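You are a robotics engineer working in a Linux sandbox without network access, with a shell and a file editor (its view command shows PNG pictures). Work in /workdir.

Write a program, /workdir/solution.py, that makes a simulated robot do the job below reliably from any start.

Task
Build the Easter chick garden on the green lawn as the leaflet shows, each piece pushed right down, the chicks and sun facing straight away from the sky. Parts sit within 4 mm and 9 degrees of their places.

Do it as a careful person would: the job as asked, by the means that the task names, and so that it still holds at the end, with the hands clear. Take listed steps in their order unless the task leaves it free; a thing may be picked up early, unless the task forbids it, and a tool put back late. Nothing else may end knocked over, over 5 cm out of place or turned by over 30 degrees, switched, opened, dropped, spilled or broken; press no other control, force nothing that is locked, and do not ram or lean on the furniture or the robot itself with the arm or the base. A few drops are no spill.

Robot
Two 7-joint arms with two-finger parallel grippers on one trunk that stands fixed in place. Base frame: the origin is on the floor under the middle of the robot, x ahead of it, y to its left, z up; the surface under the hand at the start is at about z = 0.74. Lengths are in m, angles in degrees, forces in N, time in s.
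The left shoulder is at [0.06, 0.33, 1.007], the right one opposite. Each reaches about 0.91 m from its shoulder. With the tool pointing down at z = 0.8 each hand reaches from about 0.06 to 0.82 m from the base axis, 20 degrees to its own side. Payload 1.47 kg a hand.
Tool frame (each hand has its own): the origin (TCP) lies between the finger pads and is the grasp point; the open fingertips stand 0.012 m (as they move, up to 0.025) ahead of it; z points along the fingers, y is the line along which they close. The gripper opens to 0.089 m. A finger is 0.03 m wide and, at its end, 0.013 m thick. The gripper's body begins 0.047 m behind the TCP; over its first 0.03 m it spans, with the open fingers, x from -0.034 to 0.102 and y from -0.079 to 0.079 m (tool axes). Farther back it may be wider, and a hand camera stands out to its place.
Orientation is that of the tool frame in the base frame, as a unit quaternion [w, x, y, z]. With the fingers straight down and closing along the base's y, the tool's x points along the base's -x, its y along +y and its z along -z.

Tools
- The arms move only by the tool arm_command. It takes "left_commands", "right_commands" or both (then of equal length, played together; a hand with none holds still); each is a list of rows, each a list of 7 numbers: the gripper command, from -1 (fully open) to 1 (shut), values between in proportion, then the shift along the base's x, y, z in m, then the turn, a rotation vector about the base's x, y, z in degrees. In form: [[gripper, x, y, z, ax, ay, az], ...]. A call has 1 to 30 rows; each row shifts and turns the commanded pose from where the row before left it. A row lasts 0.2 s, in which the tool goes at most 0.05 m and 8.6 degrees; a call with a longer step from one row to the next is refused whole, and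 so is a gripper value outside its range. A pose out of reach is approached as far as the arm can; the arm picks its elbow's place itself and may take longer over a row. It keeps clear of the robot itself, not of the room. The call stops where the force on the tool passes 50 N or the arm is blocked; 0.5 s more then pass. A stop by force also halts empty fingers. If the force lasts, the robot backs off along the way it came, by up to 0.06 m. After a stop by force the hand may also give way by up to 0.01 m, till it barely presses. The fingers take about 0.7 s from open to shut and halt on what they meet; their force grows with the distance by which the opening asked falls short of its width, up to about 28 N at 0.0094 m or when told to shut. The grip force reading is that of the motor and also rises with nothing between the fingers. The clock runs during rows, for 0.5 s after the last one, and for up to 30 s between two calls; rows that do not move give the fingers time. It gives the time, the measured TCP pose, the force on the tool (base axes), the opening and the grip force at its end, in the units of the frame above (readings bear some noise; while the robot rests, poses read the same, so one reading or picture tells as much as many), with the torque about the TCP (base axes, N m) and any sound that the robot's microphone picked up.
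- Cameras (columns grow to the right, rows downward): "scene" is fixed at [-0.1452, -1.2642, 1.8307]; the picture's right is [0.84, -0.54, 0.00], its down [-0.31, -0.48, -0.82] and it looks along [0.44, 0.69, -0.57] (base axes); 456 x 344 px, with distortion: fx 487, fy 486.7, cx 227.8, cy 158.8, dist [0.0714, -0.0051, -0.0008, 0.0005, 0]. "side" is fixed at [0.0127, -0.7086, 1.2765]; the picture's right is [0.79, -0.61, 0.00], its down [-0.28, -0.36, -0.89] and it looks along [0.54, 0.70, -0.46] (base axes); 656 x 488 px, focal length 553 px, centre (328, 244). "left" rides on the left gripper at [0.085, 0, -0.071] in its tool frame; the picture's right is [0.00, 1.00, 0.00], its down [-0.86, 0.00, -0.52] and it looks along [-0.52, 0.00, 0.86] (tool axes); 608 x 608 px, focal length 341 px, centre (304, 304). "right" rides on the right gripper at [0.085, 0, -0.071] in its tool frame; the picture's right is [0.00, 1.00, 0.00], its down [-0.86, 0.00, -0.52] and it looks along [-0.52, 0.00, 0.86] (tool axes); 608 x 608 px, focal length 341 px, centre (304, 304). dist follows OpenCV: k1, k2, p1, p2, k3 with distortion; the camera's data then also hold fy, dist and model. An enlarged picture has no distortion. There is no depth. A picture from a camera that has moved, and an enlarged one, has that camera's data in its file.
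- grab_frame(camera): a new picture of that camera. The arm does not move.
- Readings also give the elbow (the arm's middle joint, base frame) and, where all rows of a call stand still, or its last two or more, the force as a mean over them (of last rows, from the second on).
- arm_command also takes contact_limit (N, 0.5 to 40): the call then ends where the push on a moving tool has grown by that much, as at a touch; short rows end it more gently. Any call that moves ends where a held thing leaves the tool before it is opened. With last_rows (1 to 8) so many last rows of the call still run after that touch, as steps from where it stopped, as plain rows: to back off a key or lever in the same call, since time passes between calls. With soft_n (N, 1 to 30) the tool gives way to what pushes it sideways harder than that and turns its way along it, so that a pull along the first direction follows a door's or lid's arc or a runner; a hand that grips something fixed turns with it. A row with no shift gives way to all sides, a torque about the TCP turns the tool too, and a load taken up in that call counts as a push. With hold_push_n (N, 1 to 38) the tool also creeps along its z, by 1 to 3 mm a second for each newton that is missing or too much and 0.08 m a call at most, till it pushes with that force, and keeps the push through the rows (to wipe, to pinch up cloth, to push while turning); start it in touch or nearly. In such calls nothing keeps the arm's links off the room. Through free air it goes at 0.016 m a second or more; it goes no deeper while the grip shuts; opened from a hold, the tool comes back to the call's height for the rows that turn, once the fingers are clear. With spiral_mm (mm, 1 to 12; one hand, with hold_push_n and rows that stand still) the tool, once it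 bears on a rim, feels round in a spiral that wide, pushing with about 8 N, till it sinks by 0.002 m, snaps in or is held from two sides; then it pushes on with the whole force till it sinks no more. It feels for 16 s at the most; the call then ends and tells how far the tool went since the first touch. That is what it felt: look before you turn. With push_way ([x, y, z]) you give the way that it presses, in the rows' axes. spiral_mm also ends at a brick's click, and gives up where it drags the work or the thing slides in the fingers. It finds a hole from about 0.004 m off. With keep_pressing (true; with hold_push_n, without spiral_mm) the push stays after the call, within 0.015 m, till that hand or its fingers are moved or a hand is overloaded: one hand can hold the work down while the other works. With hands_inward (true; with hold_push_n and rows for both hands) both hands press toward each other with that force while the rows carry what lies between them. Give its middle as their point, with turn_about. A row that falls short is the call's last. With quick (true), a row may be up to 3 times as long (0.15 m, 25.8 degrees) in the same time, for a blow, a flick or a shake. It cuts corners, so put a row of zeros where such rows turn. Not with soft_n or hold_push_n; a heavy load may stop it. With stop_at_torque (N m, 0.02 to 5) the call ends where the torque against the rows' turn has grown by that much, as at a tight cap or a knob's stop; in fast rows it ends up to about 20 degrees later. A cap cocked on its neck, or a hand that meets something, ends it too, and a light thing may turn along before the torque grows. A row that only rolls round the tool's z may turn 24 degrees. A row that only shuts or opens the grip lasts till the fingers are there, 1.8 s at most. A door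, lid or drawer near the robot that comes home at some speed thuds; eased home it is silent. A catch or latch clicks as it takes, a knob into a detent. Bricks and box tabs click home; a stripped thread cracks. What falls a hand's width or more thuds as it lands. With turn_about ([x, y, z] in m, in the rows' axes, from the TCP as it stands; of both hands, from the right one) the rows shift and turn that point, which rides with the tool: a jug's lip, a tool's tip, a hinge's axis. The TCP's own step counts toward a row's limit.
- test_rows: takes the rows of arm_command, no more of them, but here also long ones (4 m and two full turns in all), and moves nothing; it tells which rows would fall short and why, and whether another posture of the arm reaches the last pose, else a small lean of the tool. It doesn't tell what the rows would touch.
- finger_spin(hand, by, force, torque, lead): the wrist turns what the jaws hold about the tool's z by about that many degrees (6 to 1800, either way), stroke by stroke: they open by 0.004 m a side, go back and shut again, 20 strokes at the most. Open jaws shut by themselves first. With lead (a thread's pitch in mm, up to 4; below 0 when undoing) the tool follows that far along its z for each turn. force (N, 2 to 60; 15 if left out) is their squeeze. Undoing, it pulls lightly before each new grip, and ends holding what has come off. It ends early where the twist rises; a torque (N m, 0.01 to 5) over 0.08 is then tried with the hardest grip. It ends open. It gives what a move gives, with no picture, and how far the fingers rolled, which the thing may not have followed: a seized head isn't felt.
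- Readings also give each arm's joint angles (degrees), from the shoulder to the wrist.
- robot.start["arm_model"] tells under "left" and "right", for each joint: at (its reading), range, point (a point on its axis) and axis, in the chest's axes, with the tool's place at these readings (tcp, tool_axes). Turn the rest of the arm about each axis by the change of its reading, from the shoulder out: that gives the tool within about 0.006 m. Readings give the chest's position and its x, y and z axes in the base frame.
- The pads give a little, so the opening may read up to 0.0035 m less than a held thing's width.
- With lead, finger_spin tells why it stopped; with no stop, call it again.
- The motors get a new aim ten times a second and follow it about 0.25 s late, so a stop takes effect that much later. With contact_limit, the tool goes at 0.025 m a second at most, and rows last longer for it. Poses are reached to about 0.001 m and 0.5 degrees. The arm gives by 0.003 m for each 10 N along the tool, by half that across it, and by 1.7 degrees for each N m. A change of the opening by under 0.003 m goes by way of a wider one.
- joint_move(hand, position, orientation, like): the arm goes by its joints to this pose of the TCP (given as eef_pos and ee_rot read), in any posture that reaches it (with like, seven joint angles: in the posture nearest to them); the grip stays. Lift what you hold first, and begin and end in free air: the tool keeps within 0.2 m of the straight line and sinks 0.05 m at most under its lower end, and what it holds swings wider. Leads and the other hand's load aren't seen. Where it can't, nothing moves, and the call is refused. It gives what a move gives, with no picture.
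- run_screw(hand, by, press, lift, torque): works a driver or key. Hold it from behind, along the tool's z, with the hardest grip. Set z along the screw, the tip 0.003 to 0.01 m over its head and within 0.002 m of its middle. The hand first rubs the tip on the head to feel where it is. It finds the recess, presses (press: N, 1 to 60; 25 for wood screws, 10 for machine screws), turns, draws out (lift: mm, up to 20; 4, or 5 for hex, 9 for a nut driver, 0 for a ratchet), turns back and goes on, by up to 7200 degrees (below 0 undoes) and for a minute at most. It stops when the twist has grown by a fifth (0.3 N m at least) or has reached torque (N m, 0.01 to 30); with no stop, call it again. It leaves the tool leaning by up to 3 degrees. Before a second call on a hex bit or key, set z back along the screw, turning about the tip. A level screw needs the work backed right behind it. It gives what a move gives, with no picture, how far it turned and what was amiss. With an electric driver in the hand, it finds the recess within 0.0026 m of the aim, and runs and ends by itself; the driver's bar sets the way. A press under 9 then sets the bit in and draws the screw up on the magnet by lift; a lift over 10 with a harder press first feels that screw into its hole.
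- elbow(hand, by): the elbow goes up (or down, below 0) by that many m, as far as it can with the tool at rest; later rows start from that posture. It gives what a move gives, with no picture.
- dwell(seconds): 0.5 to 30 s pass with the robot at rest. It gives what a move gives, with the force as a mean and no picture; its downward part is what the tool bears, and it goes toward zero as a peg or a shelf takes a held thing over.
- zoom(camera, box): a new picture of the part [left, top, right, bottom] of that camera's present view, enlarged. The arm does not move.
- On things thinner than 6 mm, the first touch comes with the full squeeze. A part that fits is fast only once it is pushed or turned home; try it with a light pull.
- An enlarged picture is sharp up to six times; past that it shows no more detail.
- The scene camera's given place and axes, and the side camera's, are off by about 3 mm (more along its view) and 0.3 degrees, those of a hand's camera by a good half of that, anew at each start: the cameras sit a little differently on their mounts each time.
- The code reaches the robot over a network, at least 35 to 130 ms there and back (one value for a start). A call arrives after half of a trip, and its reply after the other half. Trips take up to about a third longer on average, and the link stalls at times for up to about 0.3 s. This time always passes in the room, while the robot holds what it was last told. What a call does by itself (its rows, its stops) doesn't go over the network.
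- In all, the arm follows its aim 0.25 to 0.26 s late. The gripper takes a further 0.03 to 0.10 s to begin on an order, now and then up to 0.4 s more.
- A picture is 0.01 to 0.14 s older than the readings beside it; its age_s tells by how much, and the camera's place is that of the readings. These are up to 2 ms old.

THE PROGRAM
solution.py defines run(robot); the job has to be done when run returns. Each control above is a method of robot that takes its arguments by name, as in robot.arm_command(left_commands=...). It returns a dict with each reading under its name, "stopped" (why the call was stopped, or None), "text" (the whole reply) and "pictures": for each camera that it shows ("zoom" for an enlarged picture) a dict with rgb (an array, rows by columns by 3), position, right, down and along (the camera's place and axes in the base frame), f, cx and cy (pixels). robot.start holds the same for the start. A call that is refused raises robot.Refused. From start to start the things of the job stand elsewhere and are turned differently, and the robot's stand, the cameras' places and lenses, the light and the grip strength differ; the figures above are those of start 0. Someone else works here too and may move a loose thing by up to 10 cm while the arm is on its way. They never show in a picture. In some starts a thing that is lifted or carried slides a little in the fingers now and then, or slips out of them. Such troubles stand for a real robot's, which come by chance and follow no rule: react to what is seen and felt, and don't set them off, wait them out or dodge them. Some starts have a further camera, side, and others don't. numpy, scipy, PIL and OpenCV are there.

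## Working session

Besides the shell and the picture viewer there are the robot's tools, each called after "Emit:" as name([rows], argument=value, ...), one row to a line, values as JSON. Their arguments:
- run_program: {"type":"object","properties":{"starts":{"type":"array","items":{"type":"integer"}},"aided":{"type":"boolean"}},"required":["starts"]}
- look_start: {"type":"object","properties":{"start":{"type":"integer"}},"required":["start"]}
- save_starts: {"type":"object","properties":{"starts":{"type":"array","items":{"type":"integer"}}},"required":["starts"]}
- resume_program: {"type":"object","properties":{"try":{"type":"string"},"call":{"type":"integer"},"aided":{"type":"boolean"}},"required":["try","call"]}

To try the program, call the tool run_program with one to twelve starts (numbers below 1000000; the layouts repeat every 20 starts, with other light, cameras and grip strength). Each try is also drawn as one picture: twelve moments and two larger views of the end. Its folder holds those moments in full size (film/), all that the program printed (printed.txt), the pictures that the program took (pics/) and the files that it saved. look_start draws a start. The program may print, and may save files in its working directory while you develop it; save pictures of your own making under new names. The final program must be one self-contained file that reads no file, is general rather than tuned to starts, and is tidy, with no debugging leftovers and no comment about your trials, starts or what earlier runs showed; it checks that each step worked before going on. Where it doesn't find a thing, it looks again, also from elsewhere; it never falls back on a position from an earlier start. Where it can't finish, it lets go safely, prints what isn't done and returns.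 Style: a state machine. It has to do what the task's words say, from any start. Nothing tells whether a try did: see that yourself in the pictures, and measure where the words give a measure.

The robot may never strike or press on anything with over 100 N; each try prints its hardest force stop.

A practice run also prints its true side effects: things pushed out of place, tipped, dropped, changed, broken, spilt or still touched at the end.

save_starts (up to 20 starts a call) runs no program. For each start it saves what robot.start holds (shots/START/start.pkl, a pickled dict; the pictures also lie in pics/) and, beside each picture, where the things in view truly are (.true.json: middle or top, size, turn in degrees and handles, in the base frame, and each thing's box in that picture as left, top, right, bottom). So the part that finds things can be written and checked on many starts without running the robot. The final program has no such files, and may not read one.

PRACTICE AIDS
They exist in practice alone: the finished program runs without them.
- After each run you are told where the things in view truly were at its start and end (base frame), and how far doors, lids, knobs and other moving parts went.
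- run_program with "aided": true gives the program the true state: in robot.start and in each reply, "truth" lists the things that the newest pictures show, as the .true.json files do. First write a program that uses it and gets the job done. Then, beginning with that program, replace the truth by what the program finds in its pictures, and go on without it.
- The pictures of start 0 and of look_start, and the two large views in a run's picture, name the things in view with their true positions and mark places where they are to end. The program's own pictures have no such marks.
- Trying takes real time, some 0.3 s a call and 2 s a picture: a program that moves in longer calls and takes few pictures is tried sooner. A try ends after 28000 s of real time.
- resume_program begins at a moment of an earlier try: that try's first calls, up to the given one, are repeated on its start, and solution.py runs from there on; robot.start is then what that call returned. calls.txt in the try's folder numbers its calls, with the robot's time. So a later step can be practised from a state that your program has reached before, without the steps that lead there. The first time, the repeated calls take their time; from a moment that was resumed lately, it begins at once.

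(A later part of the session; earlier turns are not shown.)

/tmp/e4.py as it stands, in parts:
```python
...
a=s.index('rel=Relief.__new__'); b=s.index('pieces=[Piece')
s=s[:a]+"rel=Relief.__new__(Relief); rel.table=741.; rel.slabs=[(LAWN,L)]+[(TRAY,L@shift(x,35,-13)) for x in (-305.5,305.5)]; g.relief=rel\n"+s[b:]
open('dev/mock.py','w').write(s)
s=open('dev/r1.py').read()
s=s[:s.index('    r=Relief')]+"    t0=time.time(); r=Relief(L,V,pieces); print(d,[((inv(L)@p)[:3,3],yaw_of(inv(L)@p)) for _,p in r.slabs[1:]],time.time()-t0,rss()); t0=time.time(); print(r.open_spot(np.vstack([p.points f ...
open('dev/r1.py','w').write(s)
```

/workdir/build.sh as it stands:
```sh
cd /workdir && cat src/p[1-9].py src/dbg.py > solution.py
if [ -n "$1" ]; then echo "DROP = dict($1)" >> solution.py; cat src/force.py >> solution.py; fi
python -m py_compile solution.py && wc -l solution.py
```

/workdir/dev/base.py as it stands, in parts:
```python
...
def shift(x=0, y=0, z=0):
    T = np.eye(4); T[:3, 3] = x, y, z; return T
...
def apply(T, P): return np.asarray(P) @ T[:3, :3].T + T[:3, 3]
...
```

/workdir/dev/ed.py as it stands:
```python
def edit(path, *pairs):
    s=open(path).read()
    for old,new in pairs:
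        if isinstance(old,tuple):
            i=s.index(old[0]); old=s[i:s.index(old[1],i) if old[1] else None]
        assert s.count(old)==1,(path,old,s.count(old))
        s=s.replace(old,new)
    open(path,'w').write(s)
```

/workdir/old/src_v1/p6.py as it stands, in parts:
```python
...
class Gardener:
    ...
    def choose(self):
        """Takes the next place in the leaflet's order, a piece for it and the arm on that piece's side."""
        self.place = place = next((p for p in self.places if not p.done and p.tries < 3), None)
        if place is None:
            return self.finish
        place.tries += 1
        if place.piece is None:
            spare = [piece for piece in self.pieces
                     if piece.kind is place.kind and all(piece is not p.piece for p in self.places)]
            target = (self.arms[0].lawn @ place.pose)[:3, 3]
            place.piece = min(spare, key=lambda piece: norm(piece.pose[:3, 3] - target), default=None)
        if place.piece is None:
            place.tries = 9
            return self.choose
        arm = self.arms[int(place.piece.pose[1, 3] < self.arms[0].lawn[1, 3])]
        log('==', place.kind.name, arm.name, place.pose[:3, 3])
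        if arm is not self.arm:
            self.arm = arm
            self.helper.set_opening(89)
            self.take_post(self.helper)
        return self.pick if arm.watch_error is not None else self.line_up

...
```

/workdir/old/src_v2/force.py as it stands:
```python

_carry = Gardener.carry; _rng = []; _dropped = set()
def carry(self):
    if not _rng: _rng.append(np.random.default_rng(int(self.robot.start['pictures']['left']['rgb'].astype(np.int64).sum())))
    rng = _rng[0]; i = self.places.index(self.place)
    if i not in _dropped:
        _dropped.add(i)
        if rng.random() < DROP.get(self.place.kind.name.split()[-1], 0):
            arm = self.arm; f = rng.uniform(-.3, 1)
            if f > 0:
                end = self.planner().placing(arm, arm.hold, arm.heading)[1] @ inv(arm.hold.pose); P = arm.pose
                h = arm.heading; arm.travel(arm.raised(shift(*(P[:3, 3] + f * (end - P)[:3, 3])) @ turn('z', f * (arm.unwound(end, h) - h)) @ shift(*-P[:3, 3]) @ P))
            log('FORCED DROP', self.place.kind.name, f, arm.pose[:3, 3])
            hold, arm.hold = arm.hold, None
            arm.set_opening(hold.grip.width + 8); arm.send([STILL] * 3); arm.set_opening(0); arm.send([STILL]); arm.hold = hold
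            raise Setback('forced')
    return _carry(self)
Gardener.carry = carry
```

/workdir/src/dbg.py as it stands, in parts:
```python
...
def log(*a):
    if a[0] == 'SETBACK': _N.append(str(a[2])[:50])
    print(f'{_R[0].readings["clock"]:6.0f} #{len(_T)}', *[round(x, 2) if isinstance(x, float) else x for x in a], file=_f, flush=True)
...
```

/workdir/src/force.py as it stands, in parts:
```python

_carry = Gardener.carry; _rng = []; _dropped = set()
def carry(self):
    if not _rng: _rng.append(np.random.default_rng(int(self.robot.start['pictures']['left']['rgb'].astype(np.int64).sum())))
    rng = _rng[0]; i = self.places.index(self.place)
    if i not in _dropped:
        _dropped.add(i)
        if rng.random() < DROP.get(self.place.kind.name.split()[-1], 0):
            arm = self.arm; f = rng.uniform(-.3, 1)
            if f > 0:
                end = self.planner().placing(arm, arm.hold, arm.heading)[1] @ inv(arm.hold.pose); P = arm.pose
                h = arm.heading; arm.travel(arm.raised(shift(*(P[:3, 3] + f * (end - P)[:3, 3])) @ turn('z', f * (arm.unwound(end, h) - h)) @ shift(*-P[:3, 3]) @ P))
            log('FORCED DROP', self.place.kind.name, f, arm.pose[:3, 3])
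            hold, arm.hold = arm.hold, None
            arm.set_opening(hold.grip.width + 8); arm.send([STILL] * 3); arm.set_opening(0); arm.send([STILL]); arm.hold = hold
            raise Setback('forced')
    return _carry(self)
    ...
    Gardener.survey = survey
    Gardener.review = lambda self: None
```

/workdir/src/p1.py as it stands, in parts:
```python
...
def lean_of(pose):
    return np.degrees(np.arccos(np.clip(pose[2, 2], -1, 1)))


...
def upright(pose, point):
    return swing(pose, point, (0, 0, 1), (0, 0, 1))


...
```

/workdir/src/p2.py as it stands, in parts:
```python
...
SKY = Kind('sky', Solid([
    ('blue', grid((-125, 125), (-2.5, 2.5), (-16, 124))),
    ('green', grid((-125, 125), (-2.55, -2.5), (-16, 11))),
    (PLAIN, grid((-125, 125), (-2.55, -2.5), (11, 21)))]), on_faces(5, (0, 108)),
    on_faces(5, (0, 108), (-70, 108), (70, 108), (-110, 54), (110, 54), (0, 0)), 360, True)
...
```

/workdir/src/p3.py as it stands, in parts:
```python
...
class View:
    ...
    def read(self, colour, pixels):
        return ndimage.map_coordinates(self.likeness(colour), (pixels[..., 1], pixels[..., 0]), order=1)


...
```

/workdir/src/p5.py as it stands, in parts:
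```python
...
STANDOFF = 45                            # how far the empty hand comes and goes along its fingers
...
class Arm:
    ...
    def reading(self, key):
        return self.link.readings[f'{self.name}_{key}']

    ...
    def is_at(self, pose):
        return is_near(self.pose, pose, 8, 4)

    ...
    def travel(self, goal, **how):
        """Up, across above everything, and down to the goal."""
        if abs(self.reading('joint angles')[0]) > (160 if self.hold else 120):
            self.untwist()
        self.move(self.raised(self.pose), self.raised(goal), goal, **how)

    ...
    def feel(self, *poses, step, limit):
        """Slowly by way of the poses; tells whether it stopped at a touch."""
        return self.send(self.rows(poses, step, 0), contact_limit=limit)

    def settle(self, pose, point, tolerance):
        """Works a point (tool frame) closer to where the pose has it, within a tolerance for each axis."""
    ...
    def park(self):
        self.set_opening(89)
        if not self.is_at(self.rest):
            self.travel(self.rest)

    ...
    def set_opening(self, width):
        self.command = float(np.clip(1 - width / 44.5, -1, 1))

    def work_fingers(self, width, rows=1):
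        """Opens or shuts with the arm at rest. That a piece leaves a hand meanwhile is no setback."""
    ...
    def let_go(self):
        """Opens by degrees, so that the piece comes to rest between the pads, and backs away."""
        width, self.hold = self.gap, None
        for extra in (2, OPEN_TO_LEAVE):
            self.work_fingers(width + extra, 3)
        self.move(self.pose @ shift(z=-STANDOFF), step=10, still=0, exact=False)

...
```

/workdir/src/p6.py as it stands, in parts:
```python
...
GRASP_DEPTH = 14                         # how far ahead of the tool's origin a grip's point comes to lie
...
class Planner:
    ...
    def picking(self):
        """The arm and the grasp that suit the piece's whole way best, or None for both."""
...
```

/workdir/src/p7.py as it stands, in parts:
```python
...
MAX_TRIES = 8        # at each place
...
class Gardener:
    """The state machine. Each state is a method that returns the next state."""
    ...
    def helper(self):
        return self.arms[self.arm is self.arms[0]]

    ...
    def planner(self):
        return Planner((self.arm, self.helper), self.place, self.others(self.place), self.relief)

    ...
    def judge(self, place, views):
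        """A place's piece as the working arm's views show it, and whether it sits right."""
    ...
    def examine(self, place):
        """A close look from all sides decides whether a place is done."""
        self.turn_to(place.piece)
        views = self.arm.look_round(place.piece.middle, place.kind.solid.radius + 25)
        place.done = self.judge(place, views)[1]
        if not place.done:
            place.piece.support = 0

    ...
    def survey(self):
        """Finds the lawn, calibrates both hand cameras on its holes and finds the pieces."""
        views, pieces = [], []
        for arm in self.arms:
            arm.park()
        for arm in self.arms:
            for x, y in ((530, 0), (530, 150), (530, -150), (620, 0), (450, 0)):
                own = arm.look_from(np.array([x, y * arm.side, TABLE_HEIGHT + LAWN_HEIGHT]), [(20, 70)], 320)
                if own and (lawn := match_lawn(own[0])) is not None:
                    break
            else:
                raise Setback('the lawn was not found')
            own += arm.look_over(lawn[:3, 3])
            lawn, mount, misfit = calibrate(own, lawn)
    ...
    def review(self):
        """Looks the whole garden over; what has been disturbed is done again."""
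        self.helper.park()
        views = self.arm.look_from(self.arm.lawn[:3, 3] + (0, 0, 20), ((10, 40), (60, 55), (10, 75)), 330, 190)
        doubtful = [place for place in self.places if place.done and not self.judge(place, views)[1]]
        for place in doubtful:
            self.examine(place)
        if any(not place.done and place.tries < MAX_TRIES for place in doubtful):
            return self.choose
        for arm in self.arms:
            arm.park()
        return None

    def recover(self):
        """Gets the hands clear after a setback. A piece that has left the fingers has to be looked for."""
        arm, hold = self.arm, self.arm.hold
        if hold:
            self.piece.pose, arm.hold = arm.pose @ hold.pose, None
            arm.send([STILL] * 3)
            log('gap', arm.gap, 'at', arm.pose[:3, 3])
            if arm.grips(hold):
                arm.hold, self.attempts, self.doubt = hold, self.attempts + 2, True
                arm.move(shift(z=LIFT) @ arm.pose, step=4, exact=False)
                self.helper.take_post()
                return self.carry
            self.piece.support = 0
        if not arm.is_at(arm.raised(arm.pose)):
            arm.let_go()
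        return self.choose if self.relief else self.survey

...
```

View /tmp/sun.png

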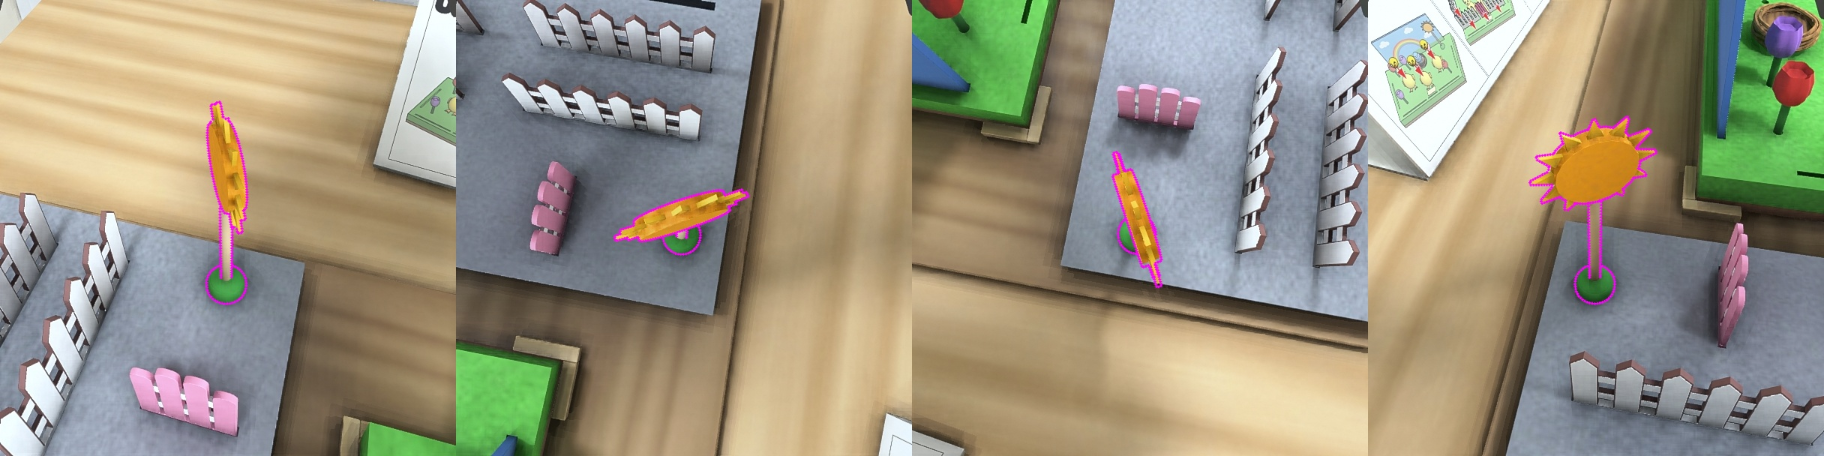

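```bash
cd /workdir; cat > /tmp/e6.py <<'EOF'
exec(open('dev/ed.py').read())
edit('src/p7.py',
(("        doubtful = [place for place in self.places if place.done and not", "        for arm in self.arms:\n            arm.park()\n        return None"),
"""        verdicts = {place: self.judge(place, views) for place in self.places if place.done}
        doubtful = [place for place, (_, right) in verdicts.items() if not right]
        for place in doubtful:
            self.examine(place)
        if any(not place.done and place.tries < MAX_TRIES for place in doubtful):
            return self.choose
        for place, (found, _) in verdicts.items():
            if place.kind is SKY and place.done and place.tries < MAX_TRIES and lean_of(found.pose) > 1.2:
                self.place, self.plan = place, found.pose
                return self.straighten
"""),
("""    def recover(self):
""", '''    def straighten(self):
        """The sky is tall, and has play to lean in its slot. Fingers shut round its top stand it upright."""
        self.place.tries += 1
        arm, grasp = self.planner().picking()
        if grasp:
            self.arm, goal = arm, arm.lawn @ self.place.pose @ inv(grasp.hold.pose)
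            self.helper.park()
            arm.set_opening(grasp.opening + 12)
            arm.travel(goal @ shift(z=-STANDOFF))
            if not all(arm.feel(goal, step=step, limit=6) and not arm.is_at(goal) for step in (5, 2)):
                arm.settle(goal, (0, 0, GRASP_DEPTH), (1, .3, 1.5))
                for width in (22, 16, 10, 0):
                    arm.work_fingers(width, 3)
            log('straighten', arm.name, (inv(goal) @ arm.pose)[:3, 3], arm.gap, arm.reading('ft_force'))
            arm.let_go()
        return self.review

    def recover(self):
'''),
("self.place, self.plan = place, found.pose", "self.place = place"))
s=open('src/force.py').read()
s+='''
if DROP.get('sky_test'):
    del Gardener.review
    Gardener.review = _review
    def review(self):
        out = _review(self)
        if self.places[3].tries < MAX_TRIES:
            self.place = self.places[3]; return self.straighten
        return out
    Gardener.review = review
'''
s=s.replace("_carry = Gardener.carry;","_review = Gardener.review; _carry = Gardener.carry;")
open('src/force.py','w').write(s)
EOF
python /tmp/e6.py; sh build.sh "only=(2,3),sky_test=1"
```

```text
2034 solution.py
```

Emit:
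run_program(starts=[70,71,72,73], aided=true)

```text
start 70: the program ran to its end; ended at 467 s after 211 calls; force stops 0; side effects: none; picture: runs/020_start70/film.png
truly, at the start (base frame, m): sky backdrop middle [0.58, 0.367, 0.822], turned 0.0 degrees; foam sun middle [0.71, 0.215, 0.825], turned -90.0 degrees; picket panel middle [0.655, 0.321, 0.787], turned 0.0 degrees; picket panel middle [0.505, 0.321, 0.787], turned 0.0 degrees; picket panel middle [0.655, 0.276, 0.787], turned 0.0 degrees; picket panel middle [0.505, 0.276, 0.787], turned 0.0 degrees; card wicket middle [0.639, 0.215, 0.787], turned -90.0 degrees; raffia nest middle [0.55, 0.212, 0.772], turned -90.0 degrees; striped egg middle [0.46, 0.212, 0.783], turned -90.0 degrees; foam tulip middle [0.456, -0.405, 0.787], turned -90.0 degrees; foam tulip middle [0.58, -0.405, 0.787], turned -90.0 degrees; foam tulip middle [0.704, -0.405, 0.787], turned -90.0 degrees; foam tulip middle [0.518, -0.405, 0.787], turned -90.0 degrees; foam tulip middle [0.642, -0.405, 0.787], turned -90.0 degrees; chick body middle [0.471, -0.261, 0.783], turned -70.0 degrees; chick head middle [0.466, -0.337, 0.776], turned -120.0 degrees
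truly, at the end (base frame, m): sky backdrop middle [0.643, -0.025, 0.835], turned -90.0 degrees; foam sun middle [0.613, -0.133, 0.838], turned -90.0 degrees; picket panel middle [0.655, 0.321, 0.787], turned 0.0 degrees; picket panel middle [0.505, 0.321, 0.787], turned 0.0 degrees; picket panel middle [0.655, 0.276, 0.787], turned 0.0 degrees; picket panel middle [0.505, 0.276, 0.787], turned 0.0 degrees; card wicket middle [0.639, 0.215, 0.787], turned -90.0 degrees; raffia nest middle [0.55, 0.212, 0.772], turned -90.0 degrees; striped egg middle [0.46, 0.212, 0.783], turned -90.0 degrees; foam tulip middle [0.456, -0.405, 0.787], turned -90.0 degrees; foam tulip middle [0.58, -0.405, 0.787], turned -90.0 degrees; foam tulip middle [0.704, -0.405, 0.787], turned -90.0 degrees; foam tulip middle [0.518, -0.405, 0.787], turned -90.0 degrees; foam tulip middle [0.642, -0.405, 0.787], turned -90.0 degrees; chick body middle [0.471, -0.261, 0.783], turned -70.0 degrees; chick head middle [0.466, -0.337, 0.776], turned -120.0 degrees
Not done: the nest at [-4. 50.] on the lawn
Not done: the egg at [-4. 50.] on the lawn
Not done: the red tulip at [-112.   60.] on the lawn
Not done: the purple tulip at [-62.  62.] on the lawn
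Not done: the pink tulip at [55. 60.] on the lawn
Not done: the purple tulip at [-112.  -60.] on the lawn
Not done: the red tulip at [112. -60.] on the lawn
Not done: the chick body at [-72.  -5.] on the lawn
Not done: the chick body at [72. -5.] on the lawn
Not done: the chick body at [  0. -40.] on the lawn
Not done: the chick head at [-72.  -5.] on the lawn
Not done: the chick head at [72. -5.] on the lawn
Not done: the chick head at [  0. -40.] on the lawn
Not done: the wicket at [  0. -98.] on the lawn
Not done: the fence panel at [-88. -98.] on the lawn
Not done: the fence panel at [ 88. -98.] on the lawn
Not done: the fence panel at [-148.   -5.] on the lawn
Not done: the fence panel at [148.  -5.] on the lawn
end 467.3 setbacks []

start 71: the program ran to its end; ended at 485 s after 219 calls; force stops 0; side effects: none; picture: runs/020_start71/film.png
truly, at the start (base frame, m): sky backdrop middle [0.58, 0.367, 0.822], turned 0.0 degrees; foam sun middle [0.71, 0.215, 0.825], turned -90.0 degrees; picket panel middle [0.655, 0.321, 0.787], turned 0.0 degrees; picket panel middle [0.505, 0.321, 0.787], turned 0.0 degrees; picket panel middle [0.655, 0.276, 0.787], turned 0.0 degrees; picket panel middle [0.505, 0.276, 0.787], turned 0.0 degrees; card wicket middle [0.639, 0.215, 0.787], turned -90.0 degrees; raffia nest middle [0.55, 0.212, 0.772], turned -90.0 degrees; striped egg middle [0.46, 0.212, 0.783], turned -90.0 degrees; foam tulip middle [0.456, -0.405, 0.787], turned -90.0 degrees; foam tulip middle [0.58, -0.405, 0.787], turned -90.0 degrees; foam tulip middle [0.704, -0.405, 0.787], turned -90.0 degrees; foam tulip middle [0.518, -0.405, 0.787], turned -90.0 degrees; foam tulip middle [0.642, -0.405, 0.787], turned -90.0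 degrees; chick body middle [0.471, -0.261, 0.783], turned -70.0 degrees; chick head middle [0.466, -0.337, 0.776], turned -120.0 degrees
truly, at the end (base frame, m): sky backdrop middle [0.643, -0.024, 0.835], turned -90.0 degrees; foam sun middle [0.613, -0.133, 0.838], turned -90.0 degrees; picket panel middle [0.655, 0.321, 0.787], turned 0.0 degrees; picket panel middle [0.505, 0.321, 0.787], turned 0.0 degrees; picket panel middle [0.655, 0.276, 0.787], turned 0.0 degrees; picket panel middle [0.505, 0.276, 0.787], turned 0.0 degrees; card wicket middle [0.639, 0.215, 0.787], turned -90.0 degrees; raffia nest middle [0.55, 0.212, 0.772], turned -90.0 degrees; striped egg middle [0.46, 0.212, 0.783], turned -90.0 degrees; foam tulip middle [0.456, -0.405, 0.787], turned -90.0 degrees; foam tulip middle [0.58, -0.405, 0.787], turned -90.0 degrees; foam tulip middle [0.704, -0.405, 0.787], turned -90.0 degrees; foam tulip middle [0.518, -0.405, 0.787], turned -90.0 degrees; foam tulip middle [0.642, -0.405, 0.787], turned -90.0 degrees; chick body middle [0.471, -0.261, 0.783], turned -70.0 degrees; chick head middle [0.466, -0.337, 0.776], turned -120.0 degrees
Not done: the nest at [-4. 50.] on the lawn
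Not done: the egg at [-4. 50.] on the lawn
Not done: the red tulip at [-112.   60.] on the lawn
Not done: the purple tulip at [-62.  62.] on the lawn
Not done: the pink tulip at [55. 60.] on the lawn
Not done: the purple tulip at [-112.  -60.] on the lawn
Not done: the red tulip at [112. -60.] on the lawn
Not done: the chick body at [-72.  -5.] on the lawn
Not done: the chick body at [72. -5.] on the lawn
Not done: the chick body at [  0. -40.] on the lawn
Not done: the chick head at [-72.  -5.] on the lawn
Not done: the chick head at [72. -5.] on the lawn
Not done: the chick head at [  0. -40.] on the lawn
Not done: the wicket at [  0. -98.] on the lawn
Not done: the fence panel at [-88. -98.] on the lawn
Not done: the fence panel at [ 88. -98.] on the lawn
Not done: the fence panel at [-148.   -5.] on the lawn
Not done: the fence panel at [148.  -5.] on the lawn
end 485.4 setbacks []

start 72: the program ran to its end; ended at 469 s after 213 calls; force stops 0; side effects: none; picture: runs/020_start72/film.png
truly, at the start (base frame, m): sky backdrop middle [0.58, 0.367, 0.822], turned 0.0 degrees; foam sun middle [0.71, 0.215, 0.825], turned -90.0 degrees; picket panel middle [0.655, 0.321, 0.787], turned 0.0 degrees; picket panel middle [0.505, 0.321, 0.787], turned 0.0 degrees; picket panel middle [0.655, 0.276, 0.787], turned 0.0 degrees; picket panel middle [0.505, 0.276, 0.787], turned 0.0 degrees; card wicket middle [0.639, 0.215, 0.787], turned -90.0 degrees; raffia nest middle [0.55, 0.212, 0.772], turned -90.0 degrees; striped egg middle [0.46, 0.212, 0.783], turned -90.0 degrees; foam tulip middle [0.456, -0.405, 0.787], turned -90.0 degrees; foam tulip middle [0.58, -0.405, 0.787], turned -90.0 degrees; foam tulip middle [0.704, -0.405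, 0.787], turned -90.0 degrees; foam tulip middle [0.518, -0.405, 0.787], turned -90.0 degrees; foam tulip middle [0.642, -0.405, 0.787], turned -90.0 degrees; chick body middle [0.471, -0.261, 0.783], turned -70.0 degrees; chick head middle [0.466, -0.337, 0.776], turned -120.0 degrees
truly, at the end (base frame, m): sky backdrop middle [0.643, -0.024, 0.835], turned -90.0 degrees; foam sun middle [0.613, -0.133, 0.838], turned -90.0 degrees; picket panel middle [0.655, 0.321, 0.787], turned 0.0 degrees; picket panel middle [0.505, 0.321, 0.787], turned 0.0 degrees; picket panel middle [0.655, 0.276, 0.787], turned 0.0 degrees; picket panel middle [0.505, 0.276, 0.787], turned 0.0 degrees; card wicket middle [0.639, 0.215, 0.787], turned -90.0 degrees; raffia nest middle [0.55, 0.212, 0.772], turned -90.0 degrees; striped egg middle [0.46, 0.212, 0.783], turned -90.0 degrees; foam tulip middle [0.456, -0.405, 0.787], turned -90.0 degrees; foam tulip middle [0.58, -0.405, 0.787], turned -90.0 degrees; foam tulip middle [0.704, -0.405, 0.787], turned -90.0 degrees; foam tulip middle [0.518, -0.405, 0.787], turned -90.0 degrees; foam tulip middle [0.642, -0.405, 0.787], turned -90.0 degrees; chick body middle [0.471, -0.261, 0.783], turned -70.0 degrees; chick head middle [0.466, -0.337, 0.776], turned -120.0 degrees
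Not done: the nest at [-4. 50.] on the lawn
Not done: the egg at [-4. 50.] on the lawn
Not done: the red tulip at [-112.   60.] on the lawn
Not done: the purple tulip at [-62.  62.] on the lawn
Not done: the pink tulip at [55. 60.] on the lawn
Not done: the purple tulip at [-112.  -60.] on the lawn
Not done: the red tulip at [112. -60.] on the lawn
Not done: the chick body at [-72.  -5.] on the lawn
Not done: the chick body at [72. -5.] on the lawn
Not done: the chick body at [  0. -40.] on the lawn
Not done: the chick head at [-72.  -5.] on the lawn
Not done: the chick head at [72. -5.] on the lawn
Not done: the chick head at [  0. -40.] on the lawn
Not done: the wicket at [  0. -98.] on the lawn
Not done: the fence panel at [-88. -98.] on the lawn
Not done: the fence panel at [ 88. -98.] on the lawn
Not done: the fence panel at [-148.   -5.] on the lawn
Not done: the fence panel at [148.  -5.] on the lawn
end 469.5 setbacks []

start 73: the program ran to its end; ended at 482 s after 217 calls; force stops 0; side effects: none; picture: runs/020_start73/film.png
truly, at the start (base frame, m): sky backdrop middle [0.58, 0.367, 0.822], turned 0.0 degrees; foam sun middle [0.71, 0.215, 0.825], turned -90.0 degrees; picket panel middle [0.655, 0.321, 0.787], turned 0.0 degrees; picket panel middle [0.505, 0.321, 0.787], turned 0.0 degrees; picket panel middle [0.655, 0.276, 0.787], turned 0.0 degrees; picket panel middle [0.505, 0.276, 0.787], turned 0.0 degrees; card wicket middle [0.639, 0.215, 0.787], turned -90.0 degrees; raffia nest middle [0.55, 0.212, 0.772], turned -90.0 degrees; striped egg middle [0.46, 0.212, 0.783], turned -90.0 degrees; foam tulip middle [0.456, -0.405, 0.787], turned -90.0 degrees; foam tulip middle [0.58, -0.405, 0.787], turned -90.0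 degrees; foam tulip middle [0.704, -0.405, 0.787], turned -90.0 degrees; foam tulip middle [0.518, -0.405, 0.787], turned -90.0 degrees; foam tulip middle [0.642, -0.405, 0.787], turned -90.0 degrees; chick body middle [0.471, -0.261, 0.783], turned -70.0 degrees; chick head middle [0.466, -0.337, 0.776], turned -120.0 degrees
truly, at the end (base frame, m): sky backdrop middle [0.646, -0.024, 0.835], turned -90.0 degrees; foam sun middle [0.613, -0.132, 0.838], turned -90.0 degrees; picket panel middle [0.655, 0.321, 0.787], turned 0.0 degrees; picket panel middle [0.505, 0.321, 0.787], turned 0.0 degrees; picket panel middle [0.655, 0.276, 0.787], turned 0.0 degrees; picket panel middle [0.505, 0.276, 0.787], turned 0.0 degrees; card wicket middle [0.639, 0.215, 0.787], turned -90.0 degrees; raffia nest middle [0.55, 0.212, 0.772], turned -90.0 degrees; striped egg middle [0.46, 0.212, 0.783], turned -90.0 degrees; foam tulip middle [0.456, -0.405, 0.787], turned -90.0 degrees; foam tulip middle [0.58, -0.405, 0.787], turned -90.0 degrees; foam tulip middle [0.704, -0.405, 0.787], turned -90.0 degrees; foam tulip middle [0.518, -0.405, 0.787], turned -90.0 degrees; foam tulip middle [0.642, -0.405, 0.787], turned -90.0 degrees; chick body middle [0.471, -0.261, 0.783], turned -70.0 degrees; chick head middle [0.466, -0.337, 0.776], turned -120.0 degrees
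Not done: the nest at [-4. 50.] on the lawn
Not done: the egg at [-4. 50.] on the lawn
Not done: the red tulip at [-112.   60.] on the lawn
Not done: the purple tulip at [-62.  62.] on the lawn
Not done: the pink tulip at [55. 60.] on the lawn
Not done: the purple tulip at [-112.  -60.] on the lawn
Not done: the red tulip at [112. -60.] on the lawn
Not done: the chick body at [-72.  -5.] on the lawn
Not done: the chick body at [72. -5.] on the lawn
Not done: the chick body at [  0. -40.] on the lawn
Not done: the chick head at [-72.  -5.] on the lawn
Not done: the chick head at [72. -5.] on the lawn
Not done: the chick head at [  0. -40.] on the lawn
Not done: the wicket at [  0. -98.] on the lawn
Not done: the fence panel at [-88. -98.] on the lawn
Not done: the fence panel at [ 88. -98.] on the lawn
Not done: the fence panel at [-148.   -5.] on the lawn
Not done: the fence panel at [148.  -5.] on the lawn
end 482.1 setbacks []
```

```bash
cd /workdir; for d in runs/020_*; do echo $d; grep -a "sky 3\|sky 2\|straighten\|SETB" $d/log.txt | cut -c1-130 | sed 's/  */ /g'; done
```

```text
runs/020_start70
 200 #84 check sky 2 [0.5 0.8 0.6] [ 0.2 0.1 -0.1] 0.89 true [-0.1 -0.9 0.2] yaw 0 tilt 0
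 224 #92 check sky 3 [ 0.9 0.7 -0.4] [ 0.3 -0. -0.1] 0.83 true [ 0.1 -0.6 1.2] yaw 0 tilt 0
 241 #100 straighten left [-0.4 -0.7 -0.1] 4.7 [0.3, -0.4, 0.8]
 258 #109 check sky 3 [ 0.9 0.6 -0.4] [ 0.1 -0. -0.1] 0.83 true [-0.1 -0.6 1.2] yaw 0 tilt 0
 276 #116 straighten left [-0.1 -0.1 -0. ] 4.9 [0.0, 0.0, 0.0]
 293 #125 check sky 3 [ 0.8 0.7 -0.2] [-0.9 -0. -0.1] 0.82 true [ 0.9 -0.7 1. ] yaw 0 tilt 1
 309 #132 straighten left [-1.1 -0.3 -0.4] 4.9 [-0.1, -0.2, 0.0]
 326 #141 check sky 3 [ 0.8 0.4 -0.3] [ 3.1 -0. -0. ] 0.85 true [ 0.1 -0.7 1.2] yaw 0 tilt 3
 343 #149 straighten left [ 0.2 0.3 -0.5] 4.6 [0.0, -0.6, -0.1]
 360 #158 check sky 3 [ 0.8 0.5 -0.6] [-1.8 -0.1 -0.2] 0.84 true [ 0.3 -0.8 1.4] yaw 0 tilt 2
 377 #167 straighten left [ 0.4 -0.1 0.2] 4.9 [-0.3, 0.2, 0.3]
 394 #176 check sky 3 [ 0.7 0.6 -0.5] [ 0.2 -0. -0. ] 0.84 true [0.1 0.2 1.4] yaw 0 tilt 0
 413 #185 straighten left [-0.9 -0. -0.8] 4.8 [0.2, 0.1, 0.1]
 430 #194 check sky 3 [ 0.5 0.1 -0.5] [ 2.2 -0. -0. ] 0.85 true [0.5 0. 1.4] yaw -0 tilt 2
 445 #201 straighten left [ 0.9 -0.1 -0.4] 4.8 [0.3, 0.0, 0.2]
 462 #210 check sky 3 [ 0.5 0.4 -0.4] [ 0.3 -0. 0. ] 0.84 true [0.4 0.1 1.2] yaw -0 tilt 0
runs/020_start71
 202 #83 check sky 2 [ 1.1 0.2 -0.4] [ 0. -0. -0.] 0.87 true [-0.7 2.4 1.7] yaw -0 tilt 0
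 225 #91 check sky 3 [-0.7 0.5 -0.1] [ 0.1 -0. -0. ] 0.87 true [-0.9 0.6 1.4] yaw -0 tilt 0
 246 #102 straighten left [-0.2 0.7 -0.3] 5.1 [0.4, 0.4, -0.2]
 263 #111 check sky 3 [-0.7 0.4 -0.1] [ 0.2 -0. 0.1] 0.87 true [-0.8 0.6 1.4] yaw -0 tilt 0
 282 #119 straighten left [ 0.7 -0. -0.4] 5.0 [0.5, -0.5, -0.5]
 299 #128 check sky 3 [-0.7 0.3 0.1] [ 0.2 -0. -0. ] 0.86 true [-0.7 0.5 1.3] yaw 0 tilt 0
 320 #139 straighten left [-0.1 -0.4 0.7] 5.3 [-1.1, 0.7, 0.6]
 338 #148 check sky 3 [-0.9 0.3 0.2] [0.4 0. 0.1] 0.87 true [-0.5 0.4 1.1] yaw -0 tilt 0
 355 #155 straighten left [0.5 0.4 0.1] 4.7 [-0.4, -0.3, -0.2]
 372 #164 check sky 3 [-0.9 -0.1 0.3] [ 1.8 -0. -0.1] 0.88 true [-0.8 0.4 1.1] yaw 0 tilt 2
 388 #171 straighten left [ 0.3 -0. 0.2] 4.8 [-0.2, -0.3, -0.7]
 406 #180 check sky 3 [-0.7 0.4 0.1] [0.2 0. 0. ] 0.87 true [-0.8 0.6 1.3] yaw -0 tilt 0
 427 #191 straighten left [ 0.1 0.3 -0.4] 4.8 [-0.2, -0.3, -0.2]
 444 #200 check sky 3 [-0.7 0.2 0.4] [ 0.3 -0. 0.1] 0.86 true [-0.5 0.6 0.9] yaw -0 tilt 0
 463 #209 straighten left [ 0.3 -0. -0.3] 5.1 [0.2, -0.5, 0.1]
 480 #218 check sky 3 [-0.6 0.1 0.5] [ 0.2 -0. 0.1] 0.86 true [-0.5 0.6 0.9] yaw -0 tilt 0
runs/020_start72
 197 #83 check sky 2 [-0.9 0.3 -0.7] [-0.1 -0.2 0. ] 0.9 true [-0.8 -1. 1.8] yaw -0 tilt 0
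 219 #91 check sky 3 [-0. 0.5 0. ] [0.4 0. 0. ] 0.83 true [-0.5 0.1 1.1] yaw -0 tilt 0
 236 #98 straighten left [ 0.6 0.3 -0.3] 4.9 [0.3, -0.7, 0.0]
 253 #107 check sky 3 [-0.4 0.4 -0.2] [ 0.1 -0. -0. ] 0.87 true [-0.7 0.7 1.4] yaw 0 tilt 0
 270 #114 straighten left [ 0.5 -0. -0.3] 4.6 [0.1, -0.1, -0.6]
 287 #123 check sky 3 [-0.4 0.5 0. ] [ 0.6 0. -0. ] 0.86 true [-0.4 0.7 1.2] yaw -0 tilt 0
 305 #131 straighten left [ 0.3 -0.2 -0.4] 4.8 [-0.3, 0.4, 0.4]
 322 #140 check sky 3 [-0.5 0.5 0. ] [ 0.4 -0. -0. ] 0.87 true [-0.6 0.6 1.2] yaw -0 tilt 0
 340 #148 straighten left [-0.1 -0.2 -0.9] 5.0 [-0.4, 0.3, 0.3]
 357 #157 check sky 3 [-0.5 0.5 0.1] [ 0.4 -0. -0.1] 0.86 true [-0.5 0.5 1.1] yaw 0 tilt 0
 376 #167 straighten left [-0.1 0.5 -0.5] 4.9 [0.5, -0.1, -0.5]
 394 #176 check sky 3 [-0.8 0.3 -0.2] [ 0.2 0. -0. ] 0.86 true [-0.5 0.3 1.4] yaw -0 tilt 0
 414 #187 straighten left [-0.2 0.7 0.2] 4.7 [0.1, -0.8, 0.6]
 431 #196 check sky 3 [-0.6 0.4 -0.1] [ 0.2 -0. -0.1] 0.87 true [-0.6 0.4 1.3] yaw 0 tilt 0
 448 #203 straighten left [-0.1 -0.2 0.9] 4.9 [-0.2, 0.3, 0.9]
 465 #212 check sky 3 [-0.6 0.5 -0.2] [ 0.2 -0. -0. ] 0.86 true [-0.7 0.5 1.4] yaw -0 tilt 0
runs/020_start73
 200 #82 check sky 2 [-1.1 0.1 -0.2] [-0.1 -0.1 -0.1] 0.89 true [-0.7 -0.8 1.5] yaw 0 tilt 0
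 223 #90 check sky 3 [-0.6 0.3 -0.3] [ 0.2 -0. -0.1] 0.86 true [-0.6 -0.3 1.6] yaw 0 tilt 0
 241 #98 straighten left [ 0.2 -0. 0.4] 4.8 [0.3, 0.1, 0.3]
 259 #107 check sky 3 [-0.5 0.3 -0.1] [0.3 0. 0.1] 0.85 true [-0.5 -0.1 1.4] yaw -0 tilt 0
 277 #115 straighten left [ 0.2 -0.1 0.7] 4.9 [-0.4, -0.3, 0.7]
 295 #124 check sky 3 [-0.4 0.4 0.1] [-0.9 -0. -0. ] 0.83 true [-0.8 -0. 1.2] yaw -0 tilt 1
 316 #135 straighten left [-0.5 0.3 0.4] 5.0 [0.8, -0.1, 0.6]
 333 #144 check sky 3 [-0.6 0.4 -0.1] [ 0.4 -0. -0.1] 0.86 true [-0.5 -0.2 1.3] yaw 0 tilt 0
 352 #153 straighten left [0.4 0.2 0.3] 4.9 [-1.0, -0.8, 0.2]
 369 #162 check sky 3 [-0.6 -0.1 -0.6] [ 2.2 0. -0. ] 0.87 true [-0.4 -0.2 1.9] yaw -0 tilt 2
 388 #172 straighten left [ 0.7 -0.1 -0.6] 4.8 [-0.4, -0.2, -0.5]
 405 #181 check sky 3 [-0.5 0.4 -0. ] [ 0.4 -0. -0.1] 0.85 true [-0.5 -0.1 1.3] yaw 0 tilt 0
 423 #188 straighten left [ 0.1 -0. 0.4] 4.9 [0.3, 0.3, 0.4]
 440 #197 check sky 3 [-0.7 0.2 -0.4] [ 0.1 -0. -0.1] 0.86 true [-0.6 -0.3 1.7] yaw 0 tilt 0
 460 #207 straighten left [-0.7 0.2 0.5] 4.9 [0.2, 0.0, -0.2]
 477 #216 check sky 3 [-0.6 0.5 -0.1] [-2.8 0. -0.1] 0.85 true [-0.6 -0.2 1.4] yaw 0 tilt 3
```

```bash
cd /workdir; cat > /tmp/e7.py <<'EOF'
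exec(open('dev/ed.py').read())
edit('src/force.py',
("""            if f > 0:
""", """            if DROP.get('gap'):
                P = arm.pose; spot = apply(arm.lawn, (-180 * arm.side + rng.uniform(-6, 6), rng.uniform(-80, 30), 8))
                arm.travel(shift(*spot - apply(P @ arm.hold.pose, (0, 0, -self.place.kind.depth))) @ P)
            elif f > 0:
"""),
("""    Gardener.review = lambda self: None
""", """    Gardener.review = lambda self: None
    _print = print
    def print(*a, **k):
        if not str(a[0]).startswith('Not done'): _print(*a, **k)
    _grun = Gardener.run
    def grun(self):
        _grun(self); _print('undone', [i for i in DROP['only'] if not self.places[i].done])
    Gardener.run = grun
"""))
EOF
python /tmp/e7.py; sh build.sh "only=(0,1,4,8,9,12),gap=1,egg=1,tulip=1,head=1"
```

```text
2044 solution.py
```

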